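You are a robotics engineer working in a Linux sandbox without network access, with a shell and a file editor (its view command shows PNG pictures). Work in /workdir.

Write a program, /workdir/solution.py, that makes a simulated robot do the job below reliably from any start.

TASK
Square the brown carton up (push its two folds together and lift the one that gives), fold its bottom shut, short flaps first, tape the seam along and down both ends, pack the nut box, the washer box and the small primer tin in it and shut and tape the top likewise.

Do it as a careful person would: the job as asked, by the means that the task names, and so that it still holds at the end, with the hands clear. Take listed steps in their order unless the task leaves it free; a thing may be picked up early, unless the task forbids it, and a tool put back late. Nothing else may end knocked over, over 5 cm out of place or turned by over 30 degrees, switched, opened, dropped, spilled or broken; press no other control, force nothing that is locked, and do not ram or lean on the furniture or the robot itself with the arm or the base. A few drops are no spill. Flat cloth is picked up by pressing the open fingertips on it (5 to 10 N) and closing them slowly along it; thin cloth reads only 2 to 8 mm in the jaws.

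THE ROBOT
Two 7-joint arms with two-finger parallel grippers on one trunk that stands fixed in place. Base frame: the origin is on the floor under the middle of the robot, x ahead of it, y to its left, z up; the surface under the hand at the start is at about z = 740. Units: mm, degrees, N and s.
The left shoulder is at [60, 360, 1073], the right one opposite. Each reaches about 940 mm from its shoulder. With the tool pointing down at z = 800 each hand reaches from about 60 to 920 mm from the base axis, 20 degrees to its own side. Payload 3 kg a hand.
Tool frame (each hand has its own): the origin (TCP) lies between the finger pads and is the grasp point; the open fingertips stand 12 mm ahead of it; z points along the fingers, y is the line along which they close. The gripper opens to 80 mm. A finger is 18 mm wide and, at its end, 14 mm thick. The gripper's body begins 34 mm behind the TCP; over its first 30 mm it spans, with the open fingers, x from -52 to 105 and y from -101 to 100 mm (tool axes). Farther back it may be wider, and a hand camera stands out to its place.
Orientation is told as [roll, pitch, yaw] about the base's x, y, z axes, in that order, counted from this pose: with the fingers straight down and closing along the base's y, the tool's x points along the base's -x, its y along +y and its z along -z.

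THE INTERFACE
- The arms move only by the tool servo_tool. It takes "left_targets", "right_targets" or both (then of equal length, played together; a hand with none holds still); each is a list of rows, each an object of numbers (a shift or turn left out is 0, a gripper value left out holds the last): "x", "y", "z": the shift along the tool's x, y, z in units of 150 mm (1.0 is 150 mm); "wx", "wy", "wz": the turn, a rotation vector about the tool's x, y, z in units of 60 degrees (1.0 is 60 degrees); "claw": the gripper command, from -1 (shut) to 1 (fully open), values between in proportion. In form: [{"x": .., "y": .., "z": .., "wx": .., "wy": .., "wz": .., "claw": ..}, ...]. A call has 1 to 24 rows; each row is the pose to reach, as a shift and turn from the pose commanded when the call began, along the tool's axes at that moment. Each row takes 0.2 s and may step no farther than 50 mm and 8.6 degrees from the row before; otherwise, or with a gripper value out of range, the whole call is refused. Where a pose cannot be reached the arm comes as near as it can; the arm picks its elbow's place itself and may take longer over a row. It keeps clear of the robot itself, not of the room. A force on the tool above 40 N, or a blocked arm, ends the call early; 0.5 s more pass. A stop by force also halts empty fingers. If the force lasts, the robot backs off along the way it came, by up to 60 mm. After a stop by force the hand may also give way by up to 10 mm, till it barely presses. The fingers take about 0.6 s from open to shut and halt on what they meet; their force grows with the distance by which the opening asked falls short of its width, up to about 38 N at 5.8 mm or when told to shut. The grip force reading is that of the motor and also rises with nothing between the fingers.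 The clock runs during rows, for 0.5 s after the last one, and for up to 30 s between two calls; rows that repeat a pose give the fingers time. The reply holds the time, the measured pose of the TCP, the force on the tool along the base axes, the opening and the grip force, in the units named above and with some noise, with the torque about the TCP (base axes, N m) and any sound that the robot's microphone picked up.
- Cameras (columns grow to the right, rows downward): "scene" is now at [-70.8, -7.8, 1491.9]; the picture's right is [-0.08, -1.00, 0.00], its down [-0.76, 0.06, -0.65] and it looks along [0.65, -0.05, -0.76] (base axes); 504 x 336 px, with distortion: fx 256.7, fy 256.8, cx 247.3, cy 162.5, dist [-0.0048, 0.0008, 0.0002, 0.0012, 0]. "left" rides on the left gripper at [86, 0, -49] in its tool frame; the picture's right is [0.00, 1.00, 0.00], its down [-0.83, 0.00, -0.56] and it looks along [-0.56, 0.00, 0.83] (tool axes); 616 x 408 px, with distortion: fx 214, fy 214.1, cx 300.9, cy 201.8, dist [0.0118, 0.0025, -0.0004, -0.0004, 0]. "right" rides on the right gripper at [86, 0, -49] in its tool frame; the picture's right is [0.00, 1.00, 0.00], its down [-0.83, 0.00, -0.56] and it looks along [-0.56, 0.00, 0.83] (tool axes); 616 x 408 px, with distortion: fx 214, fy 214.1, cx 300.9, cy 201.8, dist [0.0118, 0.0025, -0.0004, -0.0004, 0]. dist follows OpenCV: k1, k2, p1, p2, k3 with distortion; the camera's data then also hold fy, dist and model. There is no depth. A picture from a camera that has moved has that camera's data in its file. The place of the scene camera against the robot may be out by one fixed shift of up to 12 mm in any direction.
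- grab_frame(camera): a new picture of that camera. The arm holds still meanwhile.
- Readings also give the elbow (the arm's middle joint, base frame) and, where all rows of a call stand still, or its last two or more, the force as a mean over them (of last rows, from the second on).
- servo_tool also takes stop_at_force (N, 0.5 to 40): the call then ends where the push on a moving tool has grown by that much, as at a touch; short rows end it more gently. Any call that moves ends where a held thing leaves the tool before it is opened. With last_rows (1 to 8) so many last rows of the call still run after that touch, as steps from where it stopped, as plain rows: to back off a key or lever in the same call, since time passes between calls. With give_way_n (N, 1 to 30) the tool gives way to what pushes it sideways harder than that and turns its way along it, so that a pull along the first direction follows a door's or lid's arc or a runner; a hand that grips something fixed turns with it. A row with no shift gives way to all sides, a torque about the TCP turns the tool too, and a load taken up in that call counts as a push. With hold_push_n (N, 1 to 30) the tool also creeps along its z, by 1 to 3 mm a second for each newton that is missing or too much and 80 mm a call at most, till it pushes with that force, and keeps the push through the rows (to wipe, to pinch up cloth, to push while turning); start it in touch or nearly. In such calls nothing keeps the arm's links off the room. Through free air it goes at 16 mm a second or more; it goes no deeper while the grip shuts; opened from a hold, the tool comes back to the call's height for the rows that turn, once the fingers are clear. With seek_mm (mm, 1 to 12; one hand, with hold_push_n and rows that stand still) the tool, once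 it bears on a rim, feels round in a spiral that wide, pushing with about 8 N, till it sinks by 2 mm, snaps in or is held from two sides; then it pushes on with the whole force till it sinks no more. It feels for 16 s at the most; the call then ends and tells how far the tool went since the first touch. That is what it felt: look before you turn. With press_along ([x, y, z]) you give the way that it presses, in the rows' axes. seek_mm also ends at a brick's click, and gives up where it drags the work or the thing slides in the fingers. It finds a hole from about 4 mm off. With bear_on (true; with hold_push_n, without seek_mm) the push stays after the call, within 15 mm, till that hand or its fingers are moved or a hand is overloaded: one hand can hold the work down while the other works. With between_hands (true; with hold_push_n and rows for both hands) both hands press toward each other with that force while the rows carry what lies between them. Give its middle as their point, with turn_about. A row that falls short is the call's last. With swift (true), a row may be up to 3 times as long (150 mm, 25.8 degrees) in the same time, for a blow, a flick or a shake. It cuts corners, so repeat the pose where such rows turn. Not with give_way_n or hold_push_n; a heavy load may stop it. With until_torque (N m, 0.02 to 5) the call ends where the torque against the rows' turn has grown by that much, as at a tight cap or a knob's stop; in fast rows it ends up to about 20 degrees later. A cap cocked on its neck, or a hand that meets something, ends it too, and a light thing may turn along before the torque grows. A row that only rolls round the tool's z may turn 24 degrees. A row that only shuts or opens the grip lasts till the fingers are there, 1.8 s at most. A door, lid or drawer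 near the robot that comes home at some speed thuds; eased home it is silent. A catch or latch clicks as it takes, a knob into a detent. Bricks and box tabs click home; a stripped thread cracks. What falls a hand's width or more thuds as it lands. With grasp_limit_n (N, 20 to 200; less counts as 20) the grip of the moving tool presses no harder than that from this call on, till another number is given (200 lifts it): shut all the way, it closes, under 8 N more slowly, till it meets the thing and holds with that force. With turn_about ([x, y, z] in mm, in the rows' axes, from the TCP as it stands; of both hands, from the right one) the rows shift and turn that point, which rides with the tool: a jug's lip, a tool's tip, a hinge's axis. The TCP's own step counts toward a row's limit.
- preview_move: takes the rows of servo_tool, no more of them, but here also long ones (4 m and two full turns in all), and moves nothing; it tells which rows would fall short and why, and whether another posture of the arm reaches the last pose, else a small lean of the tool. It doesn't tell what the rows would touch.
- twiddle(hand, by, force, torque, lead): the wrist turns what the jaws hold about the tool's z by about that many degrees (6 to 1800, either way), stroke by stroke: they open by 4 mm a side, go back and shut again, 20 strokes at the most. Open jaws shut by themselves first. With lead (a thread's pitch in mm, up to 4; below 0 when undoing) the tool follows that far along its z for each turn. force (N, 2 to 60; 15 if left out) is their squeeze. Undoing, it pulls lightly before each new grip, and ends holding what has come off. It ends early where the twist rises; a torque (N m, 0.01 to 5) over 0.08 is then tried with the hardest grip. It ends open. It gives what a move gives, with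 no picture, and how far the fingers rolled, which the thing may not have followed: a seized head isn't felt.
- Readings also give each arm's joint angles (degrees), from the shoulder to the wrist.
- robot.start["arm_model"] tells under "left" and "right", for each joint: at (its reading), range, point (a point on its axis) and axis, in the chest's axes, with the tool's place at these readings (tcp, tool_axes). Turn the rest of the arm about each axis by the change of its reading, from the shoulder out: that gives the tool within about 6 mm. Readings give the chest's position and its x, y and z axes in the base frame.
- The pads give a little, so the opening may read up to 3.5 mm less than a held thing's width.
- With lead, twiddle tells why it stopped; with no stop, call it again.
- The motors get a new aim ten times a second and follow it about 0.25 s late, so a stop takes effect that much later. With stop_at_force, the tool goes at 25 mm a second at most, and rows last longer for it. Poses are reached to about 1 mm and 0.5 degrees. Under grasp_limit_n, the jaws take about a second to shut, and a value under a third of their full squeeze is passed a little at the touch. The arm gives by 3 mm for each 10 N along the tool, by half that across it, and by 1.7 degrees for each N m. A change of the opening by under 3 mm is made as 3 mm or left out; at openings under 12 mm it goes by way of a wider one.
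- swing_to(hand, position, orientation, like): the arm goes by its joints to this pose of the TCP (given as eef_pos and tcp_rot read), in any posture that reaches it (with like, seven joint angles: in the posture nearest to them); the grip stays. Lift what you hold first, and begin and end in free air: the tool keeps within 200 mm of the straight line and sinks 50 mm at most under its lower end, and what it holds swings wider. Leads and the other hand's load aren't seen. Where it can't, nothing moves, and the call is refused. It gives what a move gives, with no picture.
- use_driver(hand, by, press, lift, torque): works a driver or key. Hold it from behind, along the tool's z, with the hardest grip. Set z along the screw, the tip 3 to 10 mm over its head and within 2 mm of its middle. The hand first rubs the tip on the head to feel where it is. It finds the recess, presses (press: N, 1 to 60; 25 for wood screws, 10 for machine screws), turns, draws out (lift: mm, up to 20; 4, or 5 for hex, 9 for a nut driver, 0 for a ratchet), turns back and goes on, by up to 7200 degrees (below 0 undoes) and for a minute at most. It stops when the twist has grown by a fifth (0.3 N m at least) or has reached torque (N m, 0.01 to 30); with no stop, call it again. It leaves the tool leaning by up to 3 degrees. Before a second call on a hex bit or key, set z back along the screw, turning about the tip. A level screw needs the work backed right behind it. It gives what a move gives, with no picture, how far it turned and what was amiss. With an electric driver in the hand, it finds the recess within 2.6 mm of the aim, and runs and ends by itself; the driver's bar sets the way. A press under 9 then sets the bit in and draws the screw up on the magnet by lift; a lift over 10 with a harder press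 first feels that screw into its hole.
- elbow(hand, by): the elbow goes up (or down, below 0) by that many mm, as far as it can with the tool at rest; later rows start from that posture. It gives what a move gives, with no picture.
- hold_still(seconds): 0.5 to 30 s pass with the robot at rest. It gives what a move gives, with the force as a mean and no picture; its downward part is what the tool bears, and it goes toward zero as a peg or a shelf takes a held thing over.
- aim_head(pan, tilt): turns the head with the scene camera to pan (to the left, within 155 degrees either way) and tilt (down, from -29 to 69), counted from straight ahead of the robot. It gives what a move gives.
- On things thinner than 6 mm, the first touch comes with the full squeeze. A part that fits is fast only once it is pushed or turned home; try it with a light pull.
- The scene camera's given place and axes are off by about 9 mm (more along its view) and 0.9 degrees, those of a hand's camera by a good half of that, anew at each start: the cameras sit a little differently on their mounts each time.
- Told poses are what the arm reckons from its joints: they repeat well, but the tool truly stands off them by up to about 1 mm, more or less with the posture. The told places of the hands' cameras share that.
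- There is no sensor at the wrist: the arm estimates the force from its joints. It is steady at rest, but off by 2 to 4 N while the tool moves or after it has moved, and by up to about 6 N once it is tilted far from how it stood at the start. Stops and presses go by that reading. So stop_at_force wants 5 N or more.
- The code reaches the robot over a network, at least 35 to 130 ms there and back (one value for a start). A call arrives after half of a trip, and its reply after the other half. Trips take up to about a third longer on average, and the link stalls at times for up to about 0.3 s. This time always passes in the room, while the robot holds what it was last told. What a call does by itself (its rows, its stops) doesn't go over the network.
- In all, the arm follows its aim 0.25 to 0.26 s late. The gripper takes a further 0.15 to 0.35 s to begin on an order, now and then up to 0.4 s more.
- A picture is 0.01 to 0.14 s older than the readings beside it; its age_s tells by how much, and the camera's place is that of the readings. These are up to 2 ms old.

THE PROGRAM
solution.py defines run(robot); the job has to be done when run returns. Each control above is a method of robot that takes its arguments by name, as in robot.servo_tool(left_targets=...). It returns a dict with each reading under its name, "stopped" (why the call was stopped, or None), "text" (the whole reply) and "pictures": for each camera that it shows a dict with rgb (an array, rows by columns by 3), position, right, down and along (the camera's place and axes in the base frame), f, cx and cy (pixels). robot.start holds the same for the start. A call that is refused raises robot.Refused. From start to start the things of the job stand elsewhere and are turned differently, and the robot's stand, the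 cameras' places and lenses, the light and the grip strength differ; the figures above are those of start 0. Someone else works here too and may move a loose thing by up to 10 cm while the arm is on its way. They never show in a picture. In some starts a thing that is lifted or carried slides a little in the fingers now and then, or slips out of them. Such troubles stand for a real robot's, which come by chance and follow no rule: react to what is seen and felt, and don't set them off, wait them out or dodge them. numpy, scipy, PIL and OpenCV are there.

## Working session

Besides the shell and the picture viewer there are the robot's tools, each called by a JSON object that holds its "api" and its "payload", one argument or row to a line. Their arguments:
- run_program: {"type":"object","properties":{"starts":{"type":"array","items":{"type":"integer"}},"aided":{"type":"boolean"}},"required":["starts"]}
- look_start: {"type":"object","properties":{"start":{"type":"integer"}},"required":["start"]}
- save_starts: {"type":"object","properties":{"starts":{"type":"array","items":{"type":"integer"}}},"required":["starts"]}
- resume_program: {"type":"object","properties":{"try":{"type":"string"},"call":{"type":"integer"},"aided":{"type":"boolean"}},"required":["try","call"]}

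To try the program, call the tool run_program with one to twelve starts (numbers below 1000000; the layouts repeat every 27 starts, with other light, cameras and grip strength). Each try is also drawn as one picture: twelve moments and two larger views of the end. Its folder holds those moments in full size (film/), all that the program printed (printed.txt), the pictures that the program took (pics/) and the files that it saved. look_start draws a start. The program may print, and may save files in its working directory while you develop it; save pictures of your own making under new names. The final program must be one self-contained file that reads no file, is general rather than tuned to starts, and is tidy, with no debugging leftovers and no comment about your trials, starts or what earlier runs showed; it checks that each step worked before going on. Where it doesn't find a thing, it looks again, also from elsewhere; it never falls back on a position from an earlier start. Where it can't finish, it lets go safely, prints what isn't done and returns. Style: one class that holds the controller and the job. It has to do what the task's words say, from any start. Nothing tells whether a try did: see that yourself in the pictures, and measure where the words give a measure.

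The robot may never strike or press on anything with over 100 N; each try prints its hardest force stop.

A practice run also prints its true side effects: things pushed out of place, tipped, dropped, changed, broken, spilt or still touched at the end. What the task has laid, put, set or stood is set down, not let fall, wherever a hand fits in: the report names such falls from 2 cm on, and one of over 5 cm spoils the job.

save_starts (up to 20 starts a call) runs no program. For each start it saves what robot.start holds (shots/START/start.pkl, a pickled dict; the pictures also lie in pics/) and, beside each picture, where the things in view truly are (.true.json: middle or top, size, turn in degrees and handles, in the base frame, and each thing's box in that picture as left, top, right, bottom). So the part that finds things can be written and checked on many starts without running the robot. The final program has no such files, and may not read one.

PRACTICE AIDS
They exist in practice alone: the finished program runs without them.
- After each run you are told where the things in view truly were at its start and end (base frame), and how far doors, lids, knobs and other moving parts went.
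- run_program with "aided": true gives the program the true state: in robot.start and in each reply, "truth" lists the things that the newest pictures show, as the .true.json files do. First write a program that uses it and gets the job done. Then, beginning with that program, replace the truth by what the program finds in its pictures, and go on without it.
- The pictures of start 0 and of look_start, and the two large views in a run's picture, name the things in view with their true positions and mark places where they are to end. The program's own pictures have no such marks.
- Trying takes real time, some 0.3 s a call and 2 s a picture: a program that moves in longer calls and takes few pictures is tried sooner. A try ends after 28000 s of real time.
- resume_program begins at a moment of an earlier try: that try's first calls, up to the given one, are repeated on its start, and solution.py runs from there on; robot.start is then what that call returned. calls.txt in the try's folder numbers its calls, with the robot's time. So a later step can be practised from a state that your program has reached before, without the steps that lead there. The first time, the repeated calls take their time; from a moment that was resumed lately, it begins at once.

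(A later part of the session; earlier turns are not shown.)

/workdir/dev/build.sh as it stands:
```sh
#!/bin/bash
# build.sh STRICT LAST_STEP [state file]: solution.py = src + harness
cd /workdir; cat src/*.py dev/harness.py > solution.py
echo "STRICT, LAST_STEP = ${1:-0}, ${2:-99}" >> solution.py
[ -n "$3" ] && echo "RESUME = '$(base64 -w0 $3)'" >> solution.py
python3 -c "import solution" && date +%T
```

```bash
cd /workdir && sed -n 1,300p src/d_job.py
```

```text
    # ------------------------------------------------------------------ squaring up

    def axes(self, spot=None):
        """The middle of the carton's walls and its axes u and d, now or at another spot."""
        x, y, yaw = (self.carton if spot is None else spot)[:3]
        return np.array([x, y, TABLE + MIDDLE[self.stance]]), rot(Z, yaw) @ X, rot(Z, yaw) @ Y

    def follow(self, poses, settings, **options):
        """Move both hands through poses(side, *setting), for one setting after the other."""
        self.move({hand: [poses(side, *setting) for setting in settings]
                   for hand, side in SIDES.items()}, **options)

    def approach(self, poses, setting, opening):
        self.travel({hand: poses(side, *setting) for hand, side in SIDES.items()}, opening)

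    @staticmethod
    def tip_on(point, normal, tool):
        """The pose in which the foremost edge of the fingertips touches a surface."""
        edge = np.clip(-(normal @ tool) / 0.12, -1, 1)
        return point - tool @ (9 * edge[0], 14 * edge[1], TIP), tool

    @staticmethod
    def tips_on_wall(point, inward, camera_side, lean):
        """The pose in which both fingertips bear on a wall with their rubber."""
        place = point - inward * (11 * cos(lean) + 9 * abs(sin(lean))) + camera_side * 11 * sin(lean)
        return place, frame(inward, camera_side) @ rot(Y, -lean)

    def fold_pose(self, side, angle, squeeze=None, lift=0.0, spot=None):
        """A hand at its fold of the lying carton, when that is opened to `angle`."""
        middle, u, d = self.axes(spot)
        floor = middle - HALF_WIDE * Z + np.interp(angle, [20, 60], [0, 50]) * u
        wall = cos(angle) * u + sin(angle) * Z
        if squeeze is None:
            squeeze = np.interp(angle, [7, 15, 35], [11, 5, 0])
        if side < 0:
            tool = rot(d, np.interp(angle, [10, 50, 75, 115], [11, 5, 1.5, -2])) @ frame(-Z, -d)
            radius = 2 * HALF_WIDE - np.interp(angle, [15, 35, 80, 92, 110, 130], [0, 3, 3, 4, 4, 1])
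            point = (floor + (HALF_LONG - squeeze) * u + radius * wall
                     + (lift - np.interp(angle, [2, 20], [1.2, 0])) * Z)
            return point - tool @ (0, -40, TIP), tool
        tool = rot(d, -8) @ frame(-Z, -u)
        if angle > 60:
            point = floor - HALF_LONG * u + 70 * wall + BOARD * np.cross(wall, d)
            return point - tool @ (-52, 0, -44), tool
        point = (floor + (squeeze - HALF_LONG - 2.5 * sin(angle)) * u
                 + (lift + np.interp(angle, [10, 20], [-1.5, 0.5])) * Z)
        return point - tool @ (-9, 0, TIP), tool

    def slide_flat(self):
        """Drag the flat carton under the fingertips to where there is room to open it."""
        origin = np.zeros(3)
        goal = self.best_spot(
            ((520, -300), (690, -40)), (-92, -88, -84), [(-120, -115), (290, -115)],
            [((-160, -50), (-125, 50)), ((-125, -140), (290, 145)), ((290, -110), (360, 55))],
            [("left", self.fold_pose(1, 60, spot=origin)),
             ("left", (np.array([-85, 26, TABLE + 330]), DOWN)),
             ("left", self.standing_pose(1, origin, 90, 0)),
             ("right", self.standing_pose(-1, (70, 0, 0), 90, 30))])
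        start = self.carton[:3].copy()
        if np.all(np.abs(goal - start) < (15, 12, 4)):
            return

        def pressing(side, share, height):
            middle, u, d = self.axes(start + share * (goal - start))
            point = middle + (85 - 150 * side) * u - (35 + 55 * side) * d
            point[2] = TABLE + 2 * BOARD + TIP + height
            return point, frame(-Z, -side * u)

        self.approach(pressing, (0, 70), 60)
        self.confirm_carton()
        self.follow(pressing, [(0, 15)], step=20)
        self.follow(pressing, [(0, -2.5)], step=5)
        self.follow(pressing, [(share, -2.5) for share in np.linspace(0, 1, 10)], step=12)
        self.carton[:3] = goal
        self.follow(pressing, [(1, 50)], step=20)
        self.inspect()
        self.expect(np.all(np.abs(goal - self.carton[:3]) < (20, 16, 5)), "the carton did not follow")

    def square_up(self):
        """Push the folds together, lift the right one and crease the tube past square."""
        start, spot = np.clip(self.carton[RACK], 2, 60), self.carton[:3].copy()
        start = 2 if start < 7 else start
        u = self.axes()[1]
        spot[:2] -= np.interp(start, [20, 60], [0, 50]) * u[:2]

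        def at_fold(side, angle, squeeze=None, lift=0.0):
            return self.fold_pose(side, angle, squeeze, lift, spot)

        self.approach(at_fold, (start, -8, 75), 80)
        self.confirm_carton()
        self.grip("left", 50)
        self.follow(at_fold, [(start, -8, 20)], step=20)
        self.follow(at_fold, [(start, -8), (start,)], step=2.2)
        self.follow(at_fold, [(angle,) for angle in np.arange(start, 93, 3)], step=12)
        self.carton[:2], self.carton[RACK] = spot[:2] + 65 * u[:2], 77
        place, tool = self.aim["left"]
        self.move({"left": [(place - back * u + up * Z, tool)
                            for back, up in ((10, 0), (20, 50), (220, 150))]})
        self.move({"right": [at_fold(-1, angle) for angle in np.linspace(92, 128, 15)]})
        way = []
        for angle in np.linspace(128, 85, 15):
            place, tool = at_fold(-1, angle)
            ease = np.interp(angle, [85, 110, 130], [15, 7, 0])
            way.append((place + ease * (cos(angle) * u + sin(angle) * Z), tool))
        self.move({"right": way + [(way[-1][0] + 60 * Z, way[-1][1])]})
        self.inspect()
        self.expect(58 < self.carton[RACK] < 110, "the carton did not stay open")

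    def standing_pose(self, side, spot, pitch, gap, lift=0.0):
        """A hand at an end wall of the tube, tipped by `pitch` from lying toward standing."""
        turn = rot(Z, spot[2]) @ rot(X, -pitch)
        height = TABLE + MIDDLE["lying"] * cos(pitch) + (MIDDLE["bottom up"] + 1) * sin(pitch)
        place, tool = self.tips_on_wall(np.array([-side * (END + gap), 0, 18]), side * X,
                                        cos(40) * Z - sin(40) * Y, 15)
        return np.array([spot[0], spot[1], height + lift]) + turn @ place, turn @ tool

    def stand_bottom_up(self):
        """Clamp the tube between both hands and stand it on its top flaps."""
        spot = self.carton[:3].copy()
        overhang = 2 * HALF_WIDE * cos(self.carton[RACK])

        def beside(side, lift):
            return self.standing_pose(side, spot, 0, 20 + max(0, -side * overhang), lift)

        def clamping(side, pitch, gap, lift):
            return self.standing_pose(side, spot, pitch, gap, lift)

        self.approach(beside, (110,), 60)
        self.follow(beside, [(0,)], step=25)
        self.follow(clamping, [(0, -5.5, 0)], step=8)
        self.follow(clamping, [(pitch, -5.5, 12) for pitch in np.linspace(0, 90, 16)], step=25)
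        self.stance, self.carton[RACK] = "bottom up", 88
        self.follow(clamping, [(90, -5.5, 0), (90, 15, 0)], step=5)
        self.follow(clamping, [(90, 30, 10)])
        self.inspect()

    # ------------------------------------------------------------------ flaps

    def turn_carton(self, goal):
        """Lead the carton to another spot by its upright front flap."""
        start = self.carton[:3].copy()

        def at_flap(share, lift=0.0):
            middle, u, d = self.axes(start + share * (goal - start))
            return middle - (HALF_WIDE + 2) * d + (LONG_HINGE + 72 + lift) * Z, frame(-Z, u)

        if np.all(np.abs(goal - start) < (8, 8, 3)):
            return
        aside = np.array([min(start[0], goal[0]), max(start[1], goal[1]) + 250, TABLE + 380])
        self.travel({"left": (aside, self.aim["left"][1]), "right": at_flap(0, 55)}, 60)
        self.move({"right": [at_flap(0)]}, step=15)
        self.expect(0.8 < self.grip("right", 0) < 8, "the front flap is not in the fingers")
        self.move({"right": [at_flap(share) for share in np.linspace(0, 1, 16)]}, step=20)
        self.carton[:3] = goal
        self.grip("right", 50)
        self.shift("right", 55 * Z)
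        self.inspect()
        self.expect(np.all(np.abs(goal - self.carton[:3]) < (15, 15, 6)), "the carton did not turn")

    def fold_short_flaps(self):
        """Push both short flaps in, well past level, so that they stay low when let go."""
        middle, u, d = self.axes()

        def pushing(side, angle, back=0.0, lift=0.0):
            out = -side * u
            lean = np.interp(angle, [0, 20, 50, 70, 95, 125], [0, 10, 28, 38, 38, 32])
            radius = np.interp(angle, [40, 60, 90, 125], [72, 58, 50, 42])
            along, normal = cos(angle) * Z - sin(angle) * out, cos(angle) * out + sin(angle) * Z
            hinge = middle + 26 * d + (HALF_LONG + back) * out + (SHORT_HINGE + lift) * Z
            return self.tip_on(hinge + radius * along + BOARD * normal, normal,
                               rot(d, -side * lean) @ frame(-Z, -d))

        self.approach(pushing, (0, 25, 50), 0)
        self.follow(pushing, [(0, 25), (0, 8)], step=20)
        self.follow(pushing, [(angle,) for angle in np.linspace(0, 128, 24)])
        self.carton[SHORT_FLAPS] = 61
        self.follow(pushing, [(100,), (85,), (70, 4, 10), (60, 8, 40), (60, 20, 110)])
        self.inspect()
        self.expect(self.carton[SHORT_FLAPS].min() > 48, "a short flap did not stay folded")

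    def fold_long_flaps(self):
        """Crease both long flaps over the short ones, which the right hand first holds down."""
        middle, u, d = self.axes()
        start = self.carton[BACK] if self.carton[BACK] > 8 else 0

        def holding_back_flap(angle, back=0.0, lift=0.0):
            turn = rot(u, angle)
            hinge = middle + HALF_WIDE * d + (LONG_HINGE + lift) * Z
            return (hinge + turn @ (-(106 + back) * u + BOARD / 2 * d + 72 * Z),
                    turn @ frame(sin(68) * u - cos(68) * Z, Z))

        def on_short_flaps(height):
            return self.tip_on(middle + (SHORT_HINGE + BOARD + height) * Z, Z,
                               rot(u, 26) @ frame(-Z, d))

        def on_front_flap(angle, back=0.0, lift=0.0):
            radius = np.interp(angle, [0, 30, 55], [80, 62, 56])
            along, normal = cos(angle) * Z + sin(angle) * d, sin(angle) * Z - cos(angle) * d
            hinge = middle + 15 * u - (HALF_WIDE + back) * d + (LONG_HINGE + lift) * Z
            return self.tip_on(hinge + radius * along + BOARD * normal, normal,
                               rot(u, 48) @ frame(-Z, d))

        self.travel({"left": holding_back_flap(start, 60, 40)}, 80)
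        self.move({"left": [holding_back_flap(start, 50), holding_back_flap(start)]}, 20, 36)
        self.expect(0.8 < self.grip("left", 0) < 8, "the back flap is not in the fingers")
        self.travel({"right": on_short_flaps(130)}, 80)
        if start < 20:
            self.move({"right": [on_short_flaps(55)]})
            self.move({"right": [on_short_flaps(-4)]}, step=8)
        self.move({"left": [holding_back_flap(angle) for angle in np.linspace(start, 45, 14)]})
        self.carton[FRONT:] = CREASED
        self.move({"right": [on_short_flaps(130), on_front_flap(0, 50, 90), on_front_flap(0, 30),
                             on_front_flap(0, 8)]}, opening=60)
        self.move({"right": [on_front_flap(angle) for angle in np.linspace(0, 95, 20)]})
        self.move({"left": [holding_back_flap(angle) for angle in np.linspace(45, 70, 6)]})
        self.move({"right": [on_front_flap(*setting) for setting in
                             ((75, 0, 3), (60, 0, 6), (45, 10, 10), (45, 60, 80))]})
        self.move({"left": [holding_back_flap(angle) for angle in np.linspace(70, 35, 6)]})
        self.grip("left", 36)
        self.move({"left": [holding_back_flap(35, 50), holding_back_flap(20, 60, 80)]})
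        self.inspect()
        self.expect(self.carton[[FRONT, BACK]].min() > 26, "a long flap did not stay folded")

    def on_seam(self, height, aside=0.0, spot=None):
        """The left hand with a finger on each long flap, at the near end of the seam."""
        middle, u, d = self.axes(spot)
        return self.tip_on(middle - 98 * u + aside * d + (LID + height) * Z, Z,
                           rot(d, -8) @ frame(-Z, -u))

    def on_back_flap(self, height, spot=None):
        """The left hand on the back flap, leaning out of the gun's way."""
        middle, u, d = self.axes(spot)
        return self.tip_on(middle + 50 * u + 62 * d + (LID + height) * Z, Z,
                           rot(u, -35) @ frame(-Z, d))

    def turn_for_taping(self):
        """Point the seam at the robot, where the gun can run all along it."""
        origin, in_hand = np.zeros(3), (-DOWN @ GUN_GRIP, DOWN)
        poses = [("left", self.on_seam(95, spot=origin)), ("left", self.on_back_flap(40, origin))]
        for stroke in ((END + 50, 40, 92), (-END - 12, -TAB, 15), (-END - 12, 0, 20)):
            poses.append(("right", self.tool_for(self.gun_pose(*stroke, origin), in_hand)))
        self.turn_carton(self.best_spot(
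            ((560, -190), (660, -120)), (-4, -1, 2, 5), [(-100, -85), (-100, 85)],
            [((-125, -125), (125, 125)), ((-35, -210), (35, 210)), ((125, -110), (200, 30))], poses))

    # ------------------------------------------------------------------ carrying

    @staticmethod
    def tool_for(pose, in_hand):
        """The tool's pose that brings a held thing to this pose."""
        tool = pose[1] @ in_hand[1].T
        return pose[0] - tool @ in_hand[0], tool

    def grasps(self, name, for_packing):
        """Ways to take a thing as it lies, as (awkwardness, pose) pairs."""
        pose, (length, _, height) = self.things[name], self.sizes[name]
        if name == GUN:
            return [(5 * lean, (placed(pose, GUN_GRIP - lean / 6 * X), pose[1] @ DOWN @ rot(Y, -lean)))
                    for lean in (0, 4, 8, 12)]
        found = []
        leans = [(0, 0)] if for_packing else product((0, 10, 20, 30), (0, -10, 10))
        for heading, (lean, tilt) in product(range(0, 360, 15 if name == TIN else 180), leans):
            x = rot(Z, heading) @ pose[1][:, 0]
            ahead = 0 if name == TIN else min(53.5 - length / 2, 16) if for_packing else -lean / 2
            place = pose[0] + ahead * x + (height - (4.5 if for_packing else 7)) * Z
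            found.append((lean + 2.5 * abs(tilt) - 2 * x[1],
                          (place, frame(-Z, x) @ rot(X, tilt) @ rot(Y, lean))))
        return found

    def choose_grasp(self, name, hand, for_packing=False):
        """The least awkward (pose, opening) that is in reach and touches nothing else."""
        heights, found = self.relief(7, name), []
        for opening in (min(80, self.sizes[name][1] + 24), self.sizes[name][1] + 12):
            opening = 45 if name == GUN else opening
            body = box_points(self.hand_boxes(opening))
            for cost, pose in self.grasps(name, for_packing):
                points = placed(pose, body)
                span = self.span(hand, pose[0], pose[1][:, 2])
                if span < SPAN[1] and np.all(points[:, 2] > heights[cells(points)] + 3):
                    found.append((cost + max(0, span - 680) - opening, pose, opening))
        for _, pose, opening in sorted(found, key=lambda grasp: grasp[0]):
            joints, (low, high) = self.posture(hand, pose), np.transpose(self.arms[hand]["range"])
            if np.all((joints > low + 14) & (joints < high - 14)) and abs(joints[2]) < 30:
                return pose, opening
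        return None

    def pick(self, name, hand, for_packing=False):
        """Go over a thing, make sure that it still lies there, grip and lift it."""
        for _ in range(4):
            grasp = self.choose_grasp(name, hand, for_packing)
            self.expect(grasp, f"no hand can get at the {name}")
            (place, tool), opening = grasp
            over = self.aim[hand][0] - place
            if np.linalg.norm(over - 70 * Z) < 12 and np.abs(self.aim[hand][1] - tool).max() < 0.15:
                break
            self.travel({hand: (place + 70 * Z, tool)}, 80)
            self.locate(name, hand)
        else:
            raise RuntimeError(f"the {name} is not where it was seen")
        self.move({hand: [(place + 60 * Z, tool), (place + 30 * Z, tool)]}, 15, opening)
```

```bash
cd /workdir && sed -n 301,600p src/d_job.py; cat dev/harness.py
```

```text
        self.move({hand: [(place, tool)]}, step=5, stop_at_force=10)
        self.expect(not self.readings["stopped"], f"the fingers came down on the {name}")
        width = HANDLE if name == GUN else self.sizes[name][1]
        self.expect(abs(self.grip(hand, 0, 200 if name == GUN else 26) - width) < 5,
                    f"the {name} is not in the fingers")
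        origin, axes = self.things.pop(name)
        if name == GUN and not self.gun_home:
            self.gun_home = origin, axes
        self.held[hand] = name, ((origin - place) @ tool, tool.T @ axes)
        self.shift(hand, 30 * Z, step=8)

    def lower(self, hand, pose, opening):
        """Lower the held thing to a pose, or till it touches down sooner, and let it go."""
        self.move({hand: [(pose[0] + 16 * Z, pose[1])]}, step=15)
        self.move({hand: [pose]}, step=4, stop_at_force=9)
        name, in_hand = self.held.pop(hand)
        self.grip(hand, opening)
        return name, in_hand

    def put_down(self, hand, pose):
        """Set the held thing down on the table."""
        name, in_hand = self.held[hand]
        place, tool = self.tool_for(pose, in_hand)
        self.travel({hand: (place + (85 if name == GUN else 40) * Z, tool)})
        self.lower(hand, (place, tool), 45 if name == GUN else self.sizes[name][1] + 20)
        self.things[name] = pose
        if name == GUN:
            self.gun_home = None
        self.shift(hand, 70 * Z, step=25)
        self.locate(name, hand)

    def free_place(self, hand):
        """A pose for the held thing on an open part of the table, handy for the left hand."""
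        name, in_hand = self.held[hand]
        place, tool = self.tool_for(standing(0, 0, 0), in_hand)
        heading = np.degrees(np.arctan2(tool[1, 0], tool[0, 0]))
        corners = (-55, -65), (55, 65)
        return standing(*self.best_spot(
            ((470, 125), (810, 305)), np.array([165, 180, 195]) - 20 * SIDES[hand] - heading,
            box_points([corners], 999), [corners],
            [(hand, (place, tool)), ("left", (TABLE * Z, DOWN))], name))

    def bring_near(self, name):
        """See that a thing is out of the carton's lane and open to the left hand from above."""
        flat = self.stance == "lying"
        for _ in range(4):
            place = self.things[name][0]
            if (place[1] > LANE_EDGE or not flat) and self.choose_grasp(name, "left", True):
                return
            nearest = sorted(self.things.keys() - {GUN},
                             key=lambda other: np.linalg.norm(self.things[other][0] - place))
            choices = product(nearest, SIDES if flat else ["left"])
            other, hand = next((pair for pair in choices if self.choose_grasp(*pair)), (name, "left"))
            self.park(*SIDES.keys() - {hand})
            self.pick(other, hand)
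            self.put_down(hand, self.free_place(hand))
            self.park(hand)
        raise RuntimeError(f"the {name} stays out of reach")

    # ------------------------------------------------------------------ taping

    def gun_pose(self, along, height, slope, spot=None):
        """The gun with its roller over the seam and its handle raised by `slope` toward -u."""
        middle, u, d = self.axes(spot)
        axes = frame(-d, cos(slope) * u - sin(slope) * Z)
        return middle + along * u + (LID + height) * Z - axes @ ROLLER, axes

    def roll(self, *strokes, step=8):
        """Lead the held gun through poses given as for gun_pose."""
        in_hand = self.held["right"][1]
        self.move({"right": [self.tool_for(self.gun_pose(*stroke), in_hand)
                             for stroke in strokes]}, step)
        self.expect(self.readings["right_opening"] < HANDLE + 3, "the roller is caught")

    def press_roller(self, stroke, way):
        """Feel for the carton with the roller; give how far along `way` it begins to bear."""
        normal, unloaded = -way[0] * self.axes()[1] - way[1] * Z, self.force("right")
        for distance in np.arange(2, 24, 1.5):
            self.roll(stroke + distance * np.array(way), step=4)
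            push = (self.force("right") - unloaded) @ normal
            if push > 4.5:
                return distance - push / 3
        raise RuntimeError("the roller does not bear on the carton")

    def hold_down(self, pose, unloaded):
        """Press the left hand on the long flaps, a little farther if they give."""
        for extra in (0, 1.5, 3, 5):
            self.move({"left": [(pose[0] - extra * Z, pose[1])]}, step=8)
            if (self.force("left") - unloaded)[2] > 6:
                return
        raise RuntimeError("the left hand does not bear on the carton")

    def tape_far_end(self):
        """Roll the tape up the far wall and over the edge onto the seam."""
        self.travel({"right": self.tool_for(self.gun_pose(END + 32, 40, 90), self.held["right"][1])})
        self.check_hold("right")
        self.roll((END + 32, 30, 90), (END + 24, -TAB, 88), step=20)
        # Pushed across, the gun gives in the fingers and bears well only while it is pushed deeper.
        for height in (-TAB, 17 - TAB, 34 - TAB):
            self.roll((END + 9, height, 87), (END + 3, height, 87), (END - 3, height + 17, 87), step=4)
        self.roll((END + 16, -4, 87), (END + 14, 22, 90), (END - 8, 22, 92))
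        longer = 22 - ROLLER_RADIUS - self.press_roller((END - 8, 22, 92), (0, -1, 0))
        origin, axes = self.held["right"][1]
        self.held["right"] = GUN, (origin + longer * axes[:, 0], axes)
        self.roll((END - 40, 8.5, 92))
        self.roll((50, 8.5, 92))

    def tape_near_end(self):
        """Roll the tape on along the seam and down the near wall, and tilt the gun to cut it."""
        self.roll((-40, 8.5, 65), (-80, 8, 45), (-110, 6.5, 30), step=12)
        self.roll((2 - END, 7.5, 25), (-END - 6, 7, 20), (-END - 10.5, 2, 20), (-END - 12.5, -5, 20),
                  (-END - 15, -16, 18))
        wall = self.press_roller((-END - 15, -16, 18), (1, 0, 0)) - END - 15
        self.roll((wall + 2.5, -24, 17), (wall + 3.5, -TAB, 15), step=5)
        for slopes in ((27, 39, 48), (51,), (54,)):
            self.roll(*[(wall + slope / 7, -TAB, slope) for slope in slopes], step=15)
            if "snap" in self.heard:
                break
        self.roll((-END - 32, -TAB, 48), step=15)

    def run_gun(self):
        """Tape the seam in one run, with the left hand stepping aside on the way."""
        (_, u, d), (place, tool) = self.axes(), self.aim["left"]
        self.tape_far_end()
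        self.move({"left": [(place + 40 * Z - 20 * u, tool), (place + 50 * Z + 160 * d, tool)]})
        self.travel({"left": self.on_back_flap(40)}, 76)
        self.hold_down(self.on_back_flap(-7), self.force("left"))
        self.tape_near_end()
        self.shift("right", 60 * Z - 20 * u - 150 * d)
        self.shift("left", 60 * Z)

    def tape_seam(self):
        """Hold the long flaps shut with the left hand, tape them and put the gun back."""
        if not self.seam_taped():
            between = FLAP * (sin(self.carton[FRONT]) - sin(self.carton[BACK])) / 2
            self.travel({"left": self.on_seam(95, between),
                         "right": (self.things[GUN][0] + 220 * Z - 60 * X, DOWN)}, 80)
            self.locate(GUN, "right")
            unloaded = self.force("left")
            self.move({"left": [self.on_seam(37)]}, step=10)
            self.move({"left": [self.on_seam(22)]}, 8, 56)
            self.hold_down(self.on_seam(-4.5), unloaded)
            self.carton[FRONT:] = SHUT
            self.pick(GUN, "right")
            self.run_gun()
        elif self.gun_home:
            self.pick(GUN, "right")
        if self.gun_home:
            self.put_down("right", self.gun_home)
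        self.expect(self.seam_taped(), "the tape does not cover the seam and both ends")

    # ------------------------------------------------------------------ packing

    def turn_upright(self):
        """Clamp the long walls between both hands and roll the carton onto its taped bottom."""
        x, y, yaw = self.carton[:3]
        half_high = (MIDDLE["bottom up"] + LID) / 2 + 1

        def clamping(side, roll, gap, lift):
            turn = rot(Z, yaw) @ rot(Y, roll)
            height = TABLE + abs(cos(roll)) * half_high + sin(roll) * END + lift
            place, tool = self.tips_on_wall(
                np.array([0, side * (HALF_WIDE + BOARD + gap), 24]), -side * Y, -Z,
                np.interp(roll, [0, 90, 180], [-12, 0, 16]))
            return np.array([x, y, height]) + turn @ place, turn @ tool

        self.approach(clamping, (0, 50, 120), 70)
        self.follow(clamping, [(0, 20, 60), (0, 12, 0)], step=25)
        self.follow(clamping, [(0, -6, 0), (0, -6, 10)], step=7)
        self.follow(clamping, [(roll, -6, 10 + 20 * sin(roll)) for roll in np.linspace(0, 180, 29)],
                    step=25)
        self.stance, self.carton = "upright", np.r_[x, y, yaw, 90, OPEN]
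        self.follow(clamping, [(180, -6, 0), (180, 12, 0)], step=5)
        self.follow(clamping, [(180, 18, 40), (180, 60, 160)])
        self.inspect()

    def packing_pose(self, side, across, height, spot=None):
        """The left hand in the carton, toward one long wall, with its camera toward the other."""
        middle, _, d = self.axes(spot)
        return (middle + side * across * d) * (1, 1, 0) + (TABLE + height) * Z, frame(-Z, -side * d)

    def turn_for_packing(self):
        """Bring the open carton within reach of the left hand, clear of the goods."""
        poses = [("left", self.packing_pose(side, 25, 232, np.zeros(3))) for side in (-1, 1)]
        self.turn_carton(self.best_spot(
            ((490, -230), (670, -110)), (-82, -76, -70), [(-80, -60), (80, -60)],
            [((-END - 65, -90), (END, 90))], poses))

    def pack(self, name):
        """Set the boxes end to end between the short bottom flaps, and the tin on the nut box."""
        if name in self.packed:
            return
        side = 1 if name == WASHERS else -1
        self.park("right")
        self.bring_near(name)
        self.pick(name, "left", True)
        hang = self.held["left"][1][0][2]
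        rim = LID + LONG_HINGE + FLAP
        self.travel({"left": self.packing_pose(side, 21, rim + hang + 12)})
        self.check_hold("left")
        ahead, _, hang = self.held["left"][1][0] * (-1, 1, 1)
        across = 28 if name == TIN else HALF_WIDE - 2.5 - self.sizes[name][0] / 2 - ahead
        self.expect(21 < across < 36, f"the {name} has slid in the fingers")
        across = min(across, 31)
        floor = BOARD + (self.sizes[NUTS][2] if name == TIN else 0)
        self.move({"left": [self.packing_pose(side, across - 8, rim + hang + 8),
                            self.packing_pose(side, across - 8, rim + 5),
                            self.packing_pose(side, min(across + 1, 27), rim - 30),
                            self.packing_pose(side, min(across + 1, 27), rim - 55),
                            self.packing_pose(side, across, rim - 75)]}, step=12)
        # Any lower than this, the wrist would lean on the tips of the flaps.
        lowest = rim - 152
        self.lower("left", self.packing_pose(side, across, max(floor + hang, lowest)),
                   self.sizes[name][1] + 16)
        self.move({"left": [self.packing_pose(side, 27, 120), self.packing_pose(side, 20, 230)]}, 30)
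        self.expect(self.lies_inside(name), f"the {name} is not in the carton")
        self.packed.add(name)

    # ------------------------------------------------------------------ the job

    @staticmethod
    def expect(condition, complaint):
        if not condition:
            raise RuntimeError(complaint)

    def steps(self):
        """The job as (what it achieves, method, arguments)."""
        def shutting(end):
            return [(f"fold the short {end} flaps", self.fold_short_flaps),
                    (f"turn the {end} seam toward the robot", self.turn_for_taping),
                    (f"fold the long {end} flaps", self.fold_long_flaps),
                    (f"tape the {end}", self.tape_seam)]

        return [("find the things", self.survey),
                *[(f"bring the {name} within reach", self.bring_near, name) for name in GOODS],
                ("make room for the carton", self.slide_flat),
                ("square the carton up", self.square_up),
                ("stand the carton bottom up", self.stand_bottom_up),
                *shutting("bottom"),
                ("turn the carton upright", self.turn_upright),
                ("turn the carton toward the goods", self.turn_for_packing),
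                *[(f"pack the {name}", self.pack, name) for name in GOODS],
                *shutting("top")]

    def let_go(self):
        """Set down what is held, open the fingers and draw the hands back."""
        for hand in sorted(SIDES, key=lambda hand: hand not in self.held):
            self.aim[hand] = self.pose(hand)
            if hand not in self.held:
                opening = self.readings[hand + "_opening"]
                if opening > 0.8 and self.readings[hand + "_grip_force"] > 8:
                    self.grip(hand, min(80, opening + 25))
                self.shift(hand, 25 * Z - 40 * self.aim[hand][1][:, 2], step=15)
            elif self.held[hand][0] == GUN:
                self.shift(hand, 30 * Z, step=8)
                self.put_down(hand, self.gun_home)
            else:
                self.put_down(hand, self.free_place(hand))

    def recover(self):
        """After a mishap: let go safely and see afresh how things lie."""
        self.let_go()
        for name in self.sizes.keys() - self.things.keys() - self.packed:
            if name != GUN and self.stance == "upright" and self.lies_inside(name):
                self.packed.add(name)
            else:
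                self.locate(name, "right" if name == GUN else "left")
        self.inspect()

    def attempt(self, purpose, step, *arguments):
        """Try a step up to six times, and tell whether it worked."""
        for count in range(6):
            try:
                if count and step not in (self.survey, self.let_go, self.park):
                    self.recover()
                step(*arguments)
                return True
            except (RuntimeError, self.robot.Refused) as trouble:
                print(f"Trying to {purpose}: {trouble}.")
        return False

    def work(self):
        steps = self.steps()
        while steps and self.attempt(*steps[0]):
            steps.pop(0)
        if steps:
            self.attempt("let go", self.let_go)
        self.attempt("clear the hands", self.park, *SIDES)
        print("Not done: " + "; ".join(step[0] for step in steps) if steps else "All done.")



def run(robot):
    CartonPacker(robot).work()


# ---------------------------------------------------------------- development harness
import pickle, sys, time, traceback, copy, os
np.set_printoptions(precision=1, suppress=True, linewidth=250)
STATE = ("arms", "chest", "aim", "mounts", "table_colour", "backdrop", "table_edge", "on_table", "things", "sizes", "held", "packed", "stance", "carton", "gun_home")
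def caller(skip=("move", "follow", "shift", "approach", "look_from", "roll", "servo_tool", "look", "<listcomp>", "<genexpr>", "fit", "best_of")):
    f, names = sys._getframe(1), []
    while f and len(names) < 2:
        if f.f_code.co_name not in skip and f.f_code.co_name not in names + ["attempt", "work", "run"] and f.f_globals is globals(): names.append(f.f_code.co_name)
        f = f.f_back
    return "<".join(names)
class Spy:
    def __init__(s, robot): s.robot, s.start, s.Refused, s.n, s.log = robot, dict(robot.start), robot.Refused, 0, open("log.txt", "w", buffering=1)
    def __getattr__(s, name):
        def call(**kw): s.n += 1; return getattr(s.robot, name)(**kw)
        return call
    def swing_to(s, **kw):
        s.n += 1; print(s.n, "## swing", kw["hand"], caller(), file=s.log); return s.robot.swing_to(**kw)
    def servo_tool(s, **kw):
        s.n += 1; r = s.robot.servo_tool(**kw)
        extra = [l[:150] for l in r["text"].split("\n") if l.strip() and not l.startswith(("time_s", "left_", "right_", "chest", "head", "stops so")) and "joints allow" not in l]
        print(f"{s.n} {r['time_s']:.0f}s {caller()}", *[f"{h[0].upper()}{np.round(r[h + '_eef_pos']).astype(int)} F{np.array(r[h + '_contact_force'])} o{r[h + '_opening']:.0f} g{r[h + '_grip_force']:.0f} q{np.round(r[h + '_joint angles']).astype(int)}" for h in SIDES if h + "_targets" in kw], "!!" if [e for e in extra if not e.strip().startswith("heard: rip")] else "", *extra, file=s.log)
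        return r
class Trial(CartonPacker):
    def __init__(s, robot):
        spy, state = Spy(robot), None
        if "arm_model" not in spy.start or spy.start["time_s"] > 1:
            state = pickle.loads(__import__("zlib").decompress(__import__("base64").b64decode(RESUME)))
            if "left_eef_pos" not in spy.start: spy.start.update(state["readings"])
            spy.start["arm_model"] = state["arms"]; spy.n = state["n"]
        super().__init__(spy); s.truth, s.seen, s.first, s.fits = {}, {}, 0, []
        if state: s.__dict__.update({k: v for k, v in state.items() if k not in ("readings", "n")}); s.views = [s.look(h) for h in SIDES]
    def say(s, *a): print(f"{s.robot.n} ##", *a, file=s.robot.log)
    def look(s, hand):
        real = s.robot.grab_frame(camera=hand); s.robot.grab_frame = lambda camera: real
        view = super().look(hand); del s.robot.grab_frame
        if s.seen.get("at") != s.readings["time_s"]: s.seen = {"at": s.readings["time_s"]}
        for t in real.get("truth") or []:
            name = t["name"].replace("red ", ""); old = s.truth.get(name); s.truth[name] = s.seen[name] = t
            if name in s.things and np.linalg.norm(s.things[name][0][:2] - t["centre"][:2]) > 6 and old and old["centre"] != t["centre"]: s.say("MOVED", name, old["centre"], t["centre"], t["yaw"], t["tilt"])
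        tag = f"v{s.robot.n:03d}{hand[0]}"; cv2.imwrite(tag + ".png", view["rgb"][:, :, ::-1])
        pickle.dump({k: v for k, v in view.items() if k not in ("rgb", "image")} | dict(truth=real.get("truth"), by=caller(), state={k: getattr(s, k) for k in STATE if k not in ("backdrop", "on_table", "arms")}), open(tag + ".pkl", "wb"))
        return view
    def fit(s, *a): r = super().fit(*a); s.fits.append(r); return r
    def find(s, *a): r = super().find(*a); s.match = r[0]; return r
    def measure(s, name, views):
        ok = super().measure(name, views); t = s.seen.get(name) or (s.truth.get(name) if len(views) > 4 else None); e, p = s.fits[-1]
        s.say("measure", name, ok, f"m{s.match:.2f} e{e.mean():.2f}", p, *(["err", (p - [*t["centre"][:2], t["yaw"] * (name != TIN)] + 90) % 180 - 90, "tilt", t["tilt"]] if t else [])); return ok
    def measure_carton(s, views):
        s.fits = []; before = s.carton.copy(); t0 = time.time(); ok = super().measure_carton(views); e = [f[0] for f in s.fits if f[1] is s.carton]
        s.say("carton", ok, f"e{s.fits[0][0].mean():.2f}", f"e{e[0].mean():.2f} n{len(e[0])}" if e else "", s.carton, "drift", (s.carton - before)[:3], "err", s.carton - true_carton(s.truth if len(views) > 4 else s.seen, s.stance, s.carton), f"{time.time() - t0:.0f}s"); return ok
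    def confirm_carton(s, *a):
        try: super().confirm_carton(*a)
        finally: e, p = s.fits[-1]; s.say(f"confirm e{e.mean():.2f} n{len(e)}", (p - s.carton)[:3], "err", (p - true_carton(s.seen, s.stance, s.carton))[:4])
    def check_hold(s, hand):
        s.fits = []
        try: super().check_hold(hand)
        finally: e, p = max(s.fits, key=lambda f: f[0].mean()); s.say(f"hold {s.held[hand][0]} e{e.mean():.2f} n{len(e)}", p)
    def share(s, colour, *a): r = super().share(colour, *a); s.say("share", colour, round(r, 3)); return r
    def tape_contrasts(s): c = super().tape_contrasts(); s.say('tape', len(c), np.round(100 * np.array(c)).astype(int)); return c
    def press_roller(s, *a): r = super().press_roller(*a); s.say('extra', r); return r
    def steps(s): return super().steps()[s.first:]
    def attempt(s, purpose, *a):
        s.say("STEP", s.first, purpose, time.strftime("%T"))
        state = {k: v for k, v in s.__dict__.items() if k not in ("robot", "views", "fits", "readings", "seen")} | dict(n=s.robot.n, readings={k: v for k, v in s.readings.items() if k != "pictures"})
        open(f"state{s.robot.n:03d}.z", "wb").write(__import__("zlib").compress(pickle.dumps(state))); s.first += 1
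        if s.first > LAST_STEP: raise KeyboardInterrupt
        return super().attempt(purpose, *a)
    def recover(s):
        s.say("RECOVER")
        if STRICT:
            for h in SIDES: s.look(h)
            raise KeyboardInterrupt
        super().recover()
def true_carton(T, stance, near):
    out = np.full(8, np.nan); W = {k.split()[2] if k != "brown carton" else "front": v for k, v in T.items() if k == "brown carton" or k.endswith(" wall")}
    if "front" in W and "back" in W:
        f, b = np.array(W["front"]["centre"]), np.array(W["back"]["centre"]); yaw = near[2] + (W["front"]["yaw"] - near[2] + 90) % 180 - 90
        A = rot(Z, yaw); v = (b - f) @ A
        out[:4] = (*f[:2], yaw, 180 - W["back"]["now"]) if stance == "lying" else (*(f + b)[:2] / 2, yaw, np.degrees(np.arctan2(v[1], v[0])) % 180)
    if stance != "lying":
        for k, t in T.items():
            if k.endswith("bottom flap" if stance == "bottom up" else "top flap"):
                v = (np.array(t["pivot"]) - [*near[:2], 0]) @ rot(Z, near[2]); out[4 + int(round(np.arctan2(v[1], v[0]) / (np.pi / 2)) + 1) % 4] = t["now"]
    return out
def run(robot):
    try: Trial(robot).work()
    except KeyboardInterrupt: pass
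    except Exception: print(traceback.format_exc()[-900:])
```

```bash
cd /workdir && dev/build.sh 0 99 && timeout 500 python3 dev/mock.py 25 6 2>&1 | tail -20
```

```text
12:18:22
25 edge516 t595 [('l','nut',[613,288]),('l','was',[780,282]),[678,-87,-88],[681,-152,-88],[642,-143,-4],[635,-110,-76],[642,-149,-4]]  hands@fold_short_flaps=12 hands@fold_long_flaps=12 hands@travel:run_gun=5 hands@hold_down=4 hands@tape_near_end=4
6 edge342 t566 [('l','was',[661,177]),[532,-170,-88],[534,-235,-88],[560,-190,5],[560,-184,-76],[560,-190,2]]  hands@fold_short_flaps=12 hands@fold_long_flaps=12 hands@travel:run_gun=5 hands@hold_down=4 hands@tape_near_end=4 reach-r@tape_near_end=6
```

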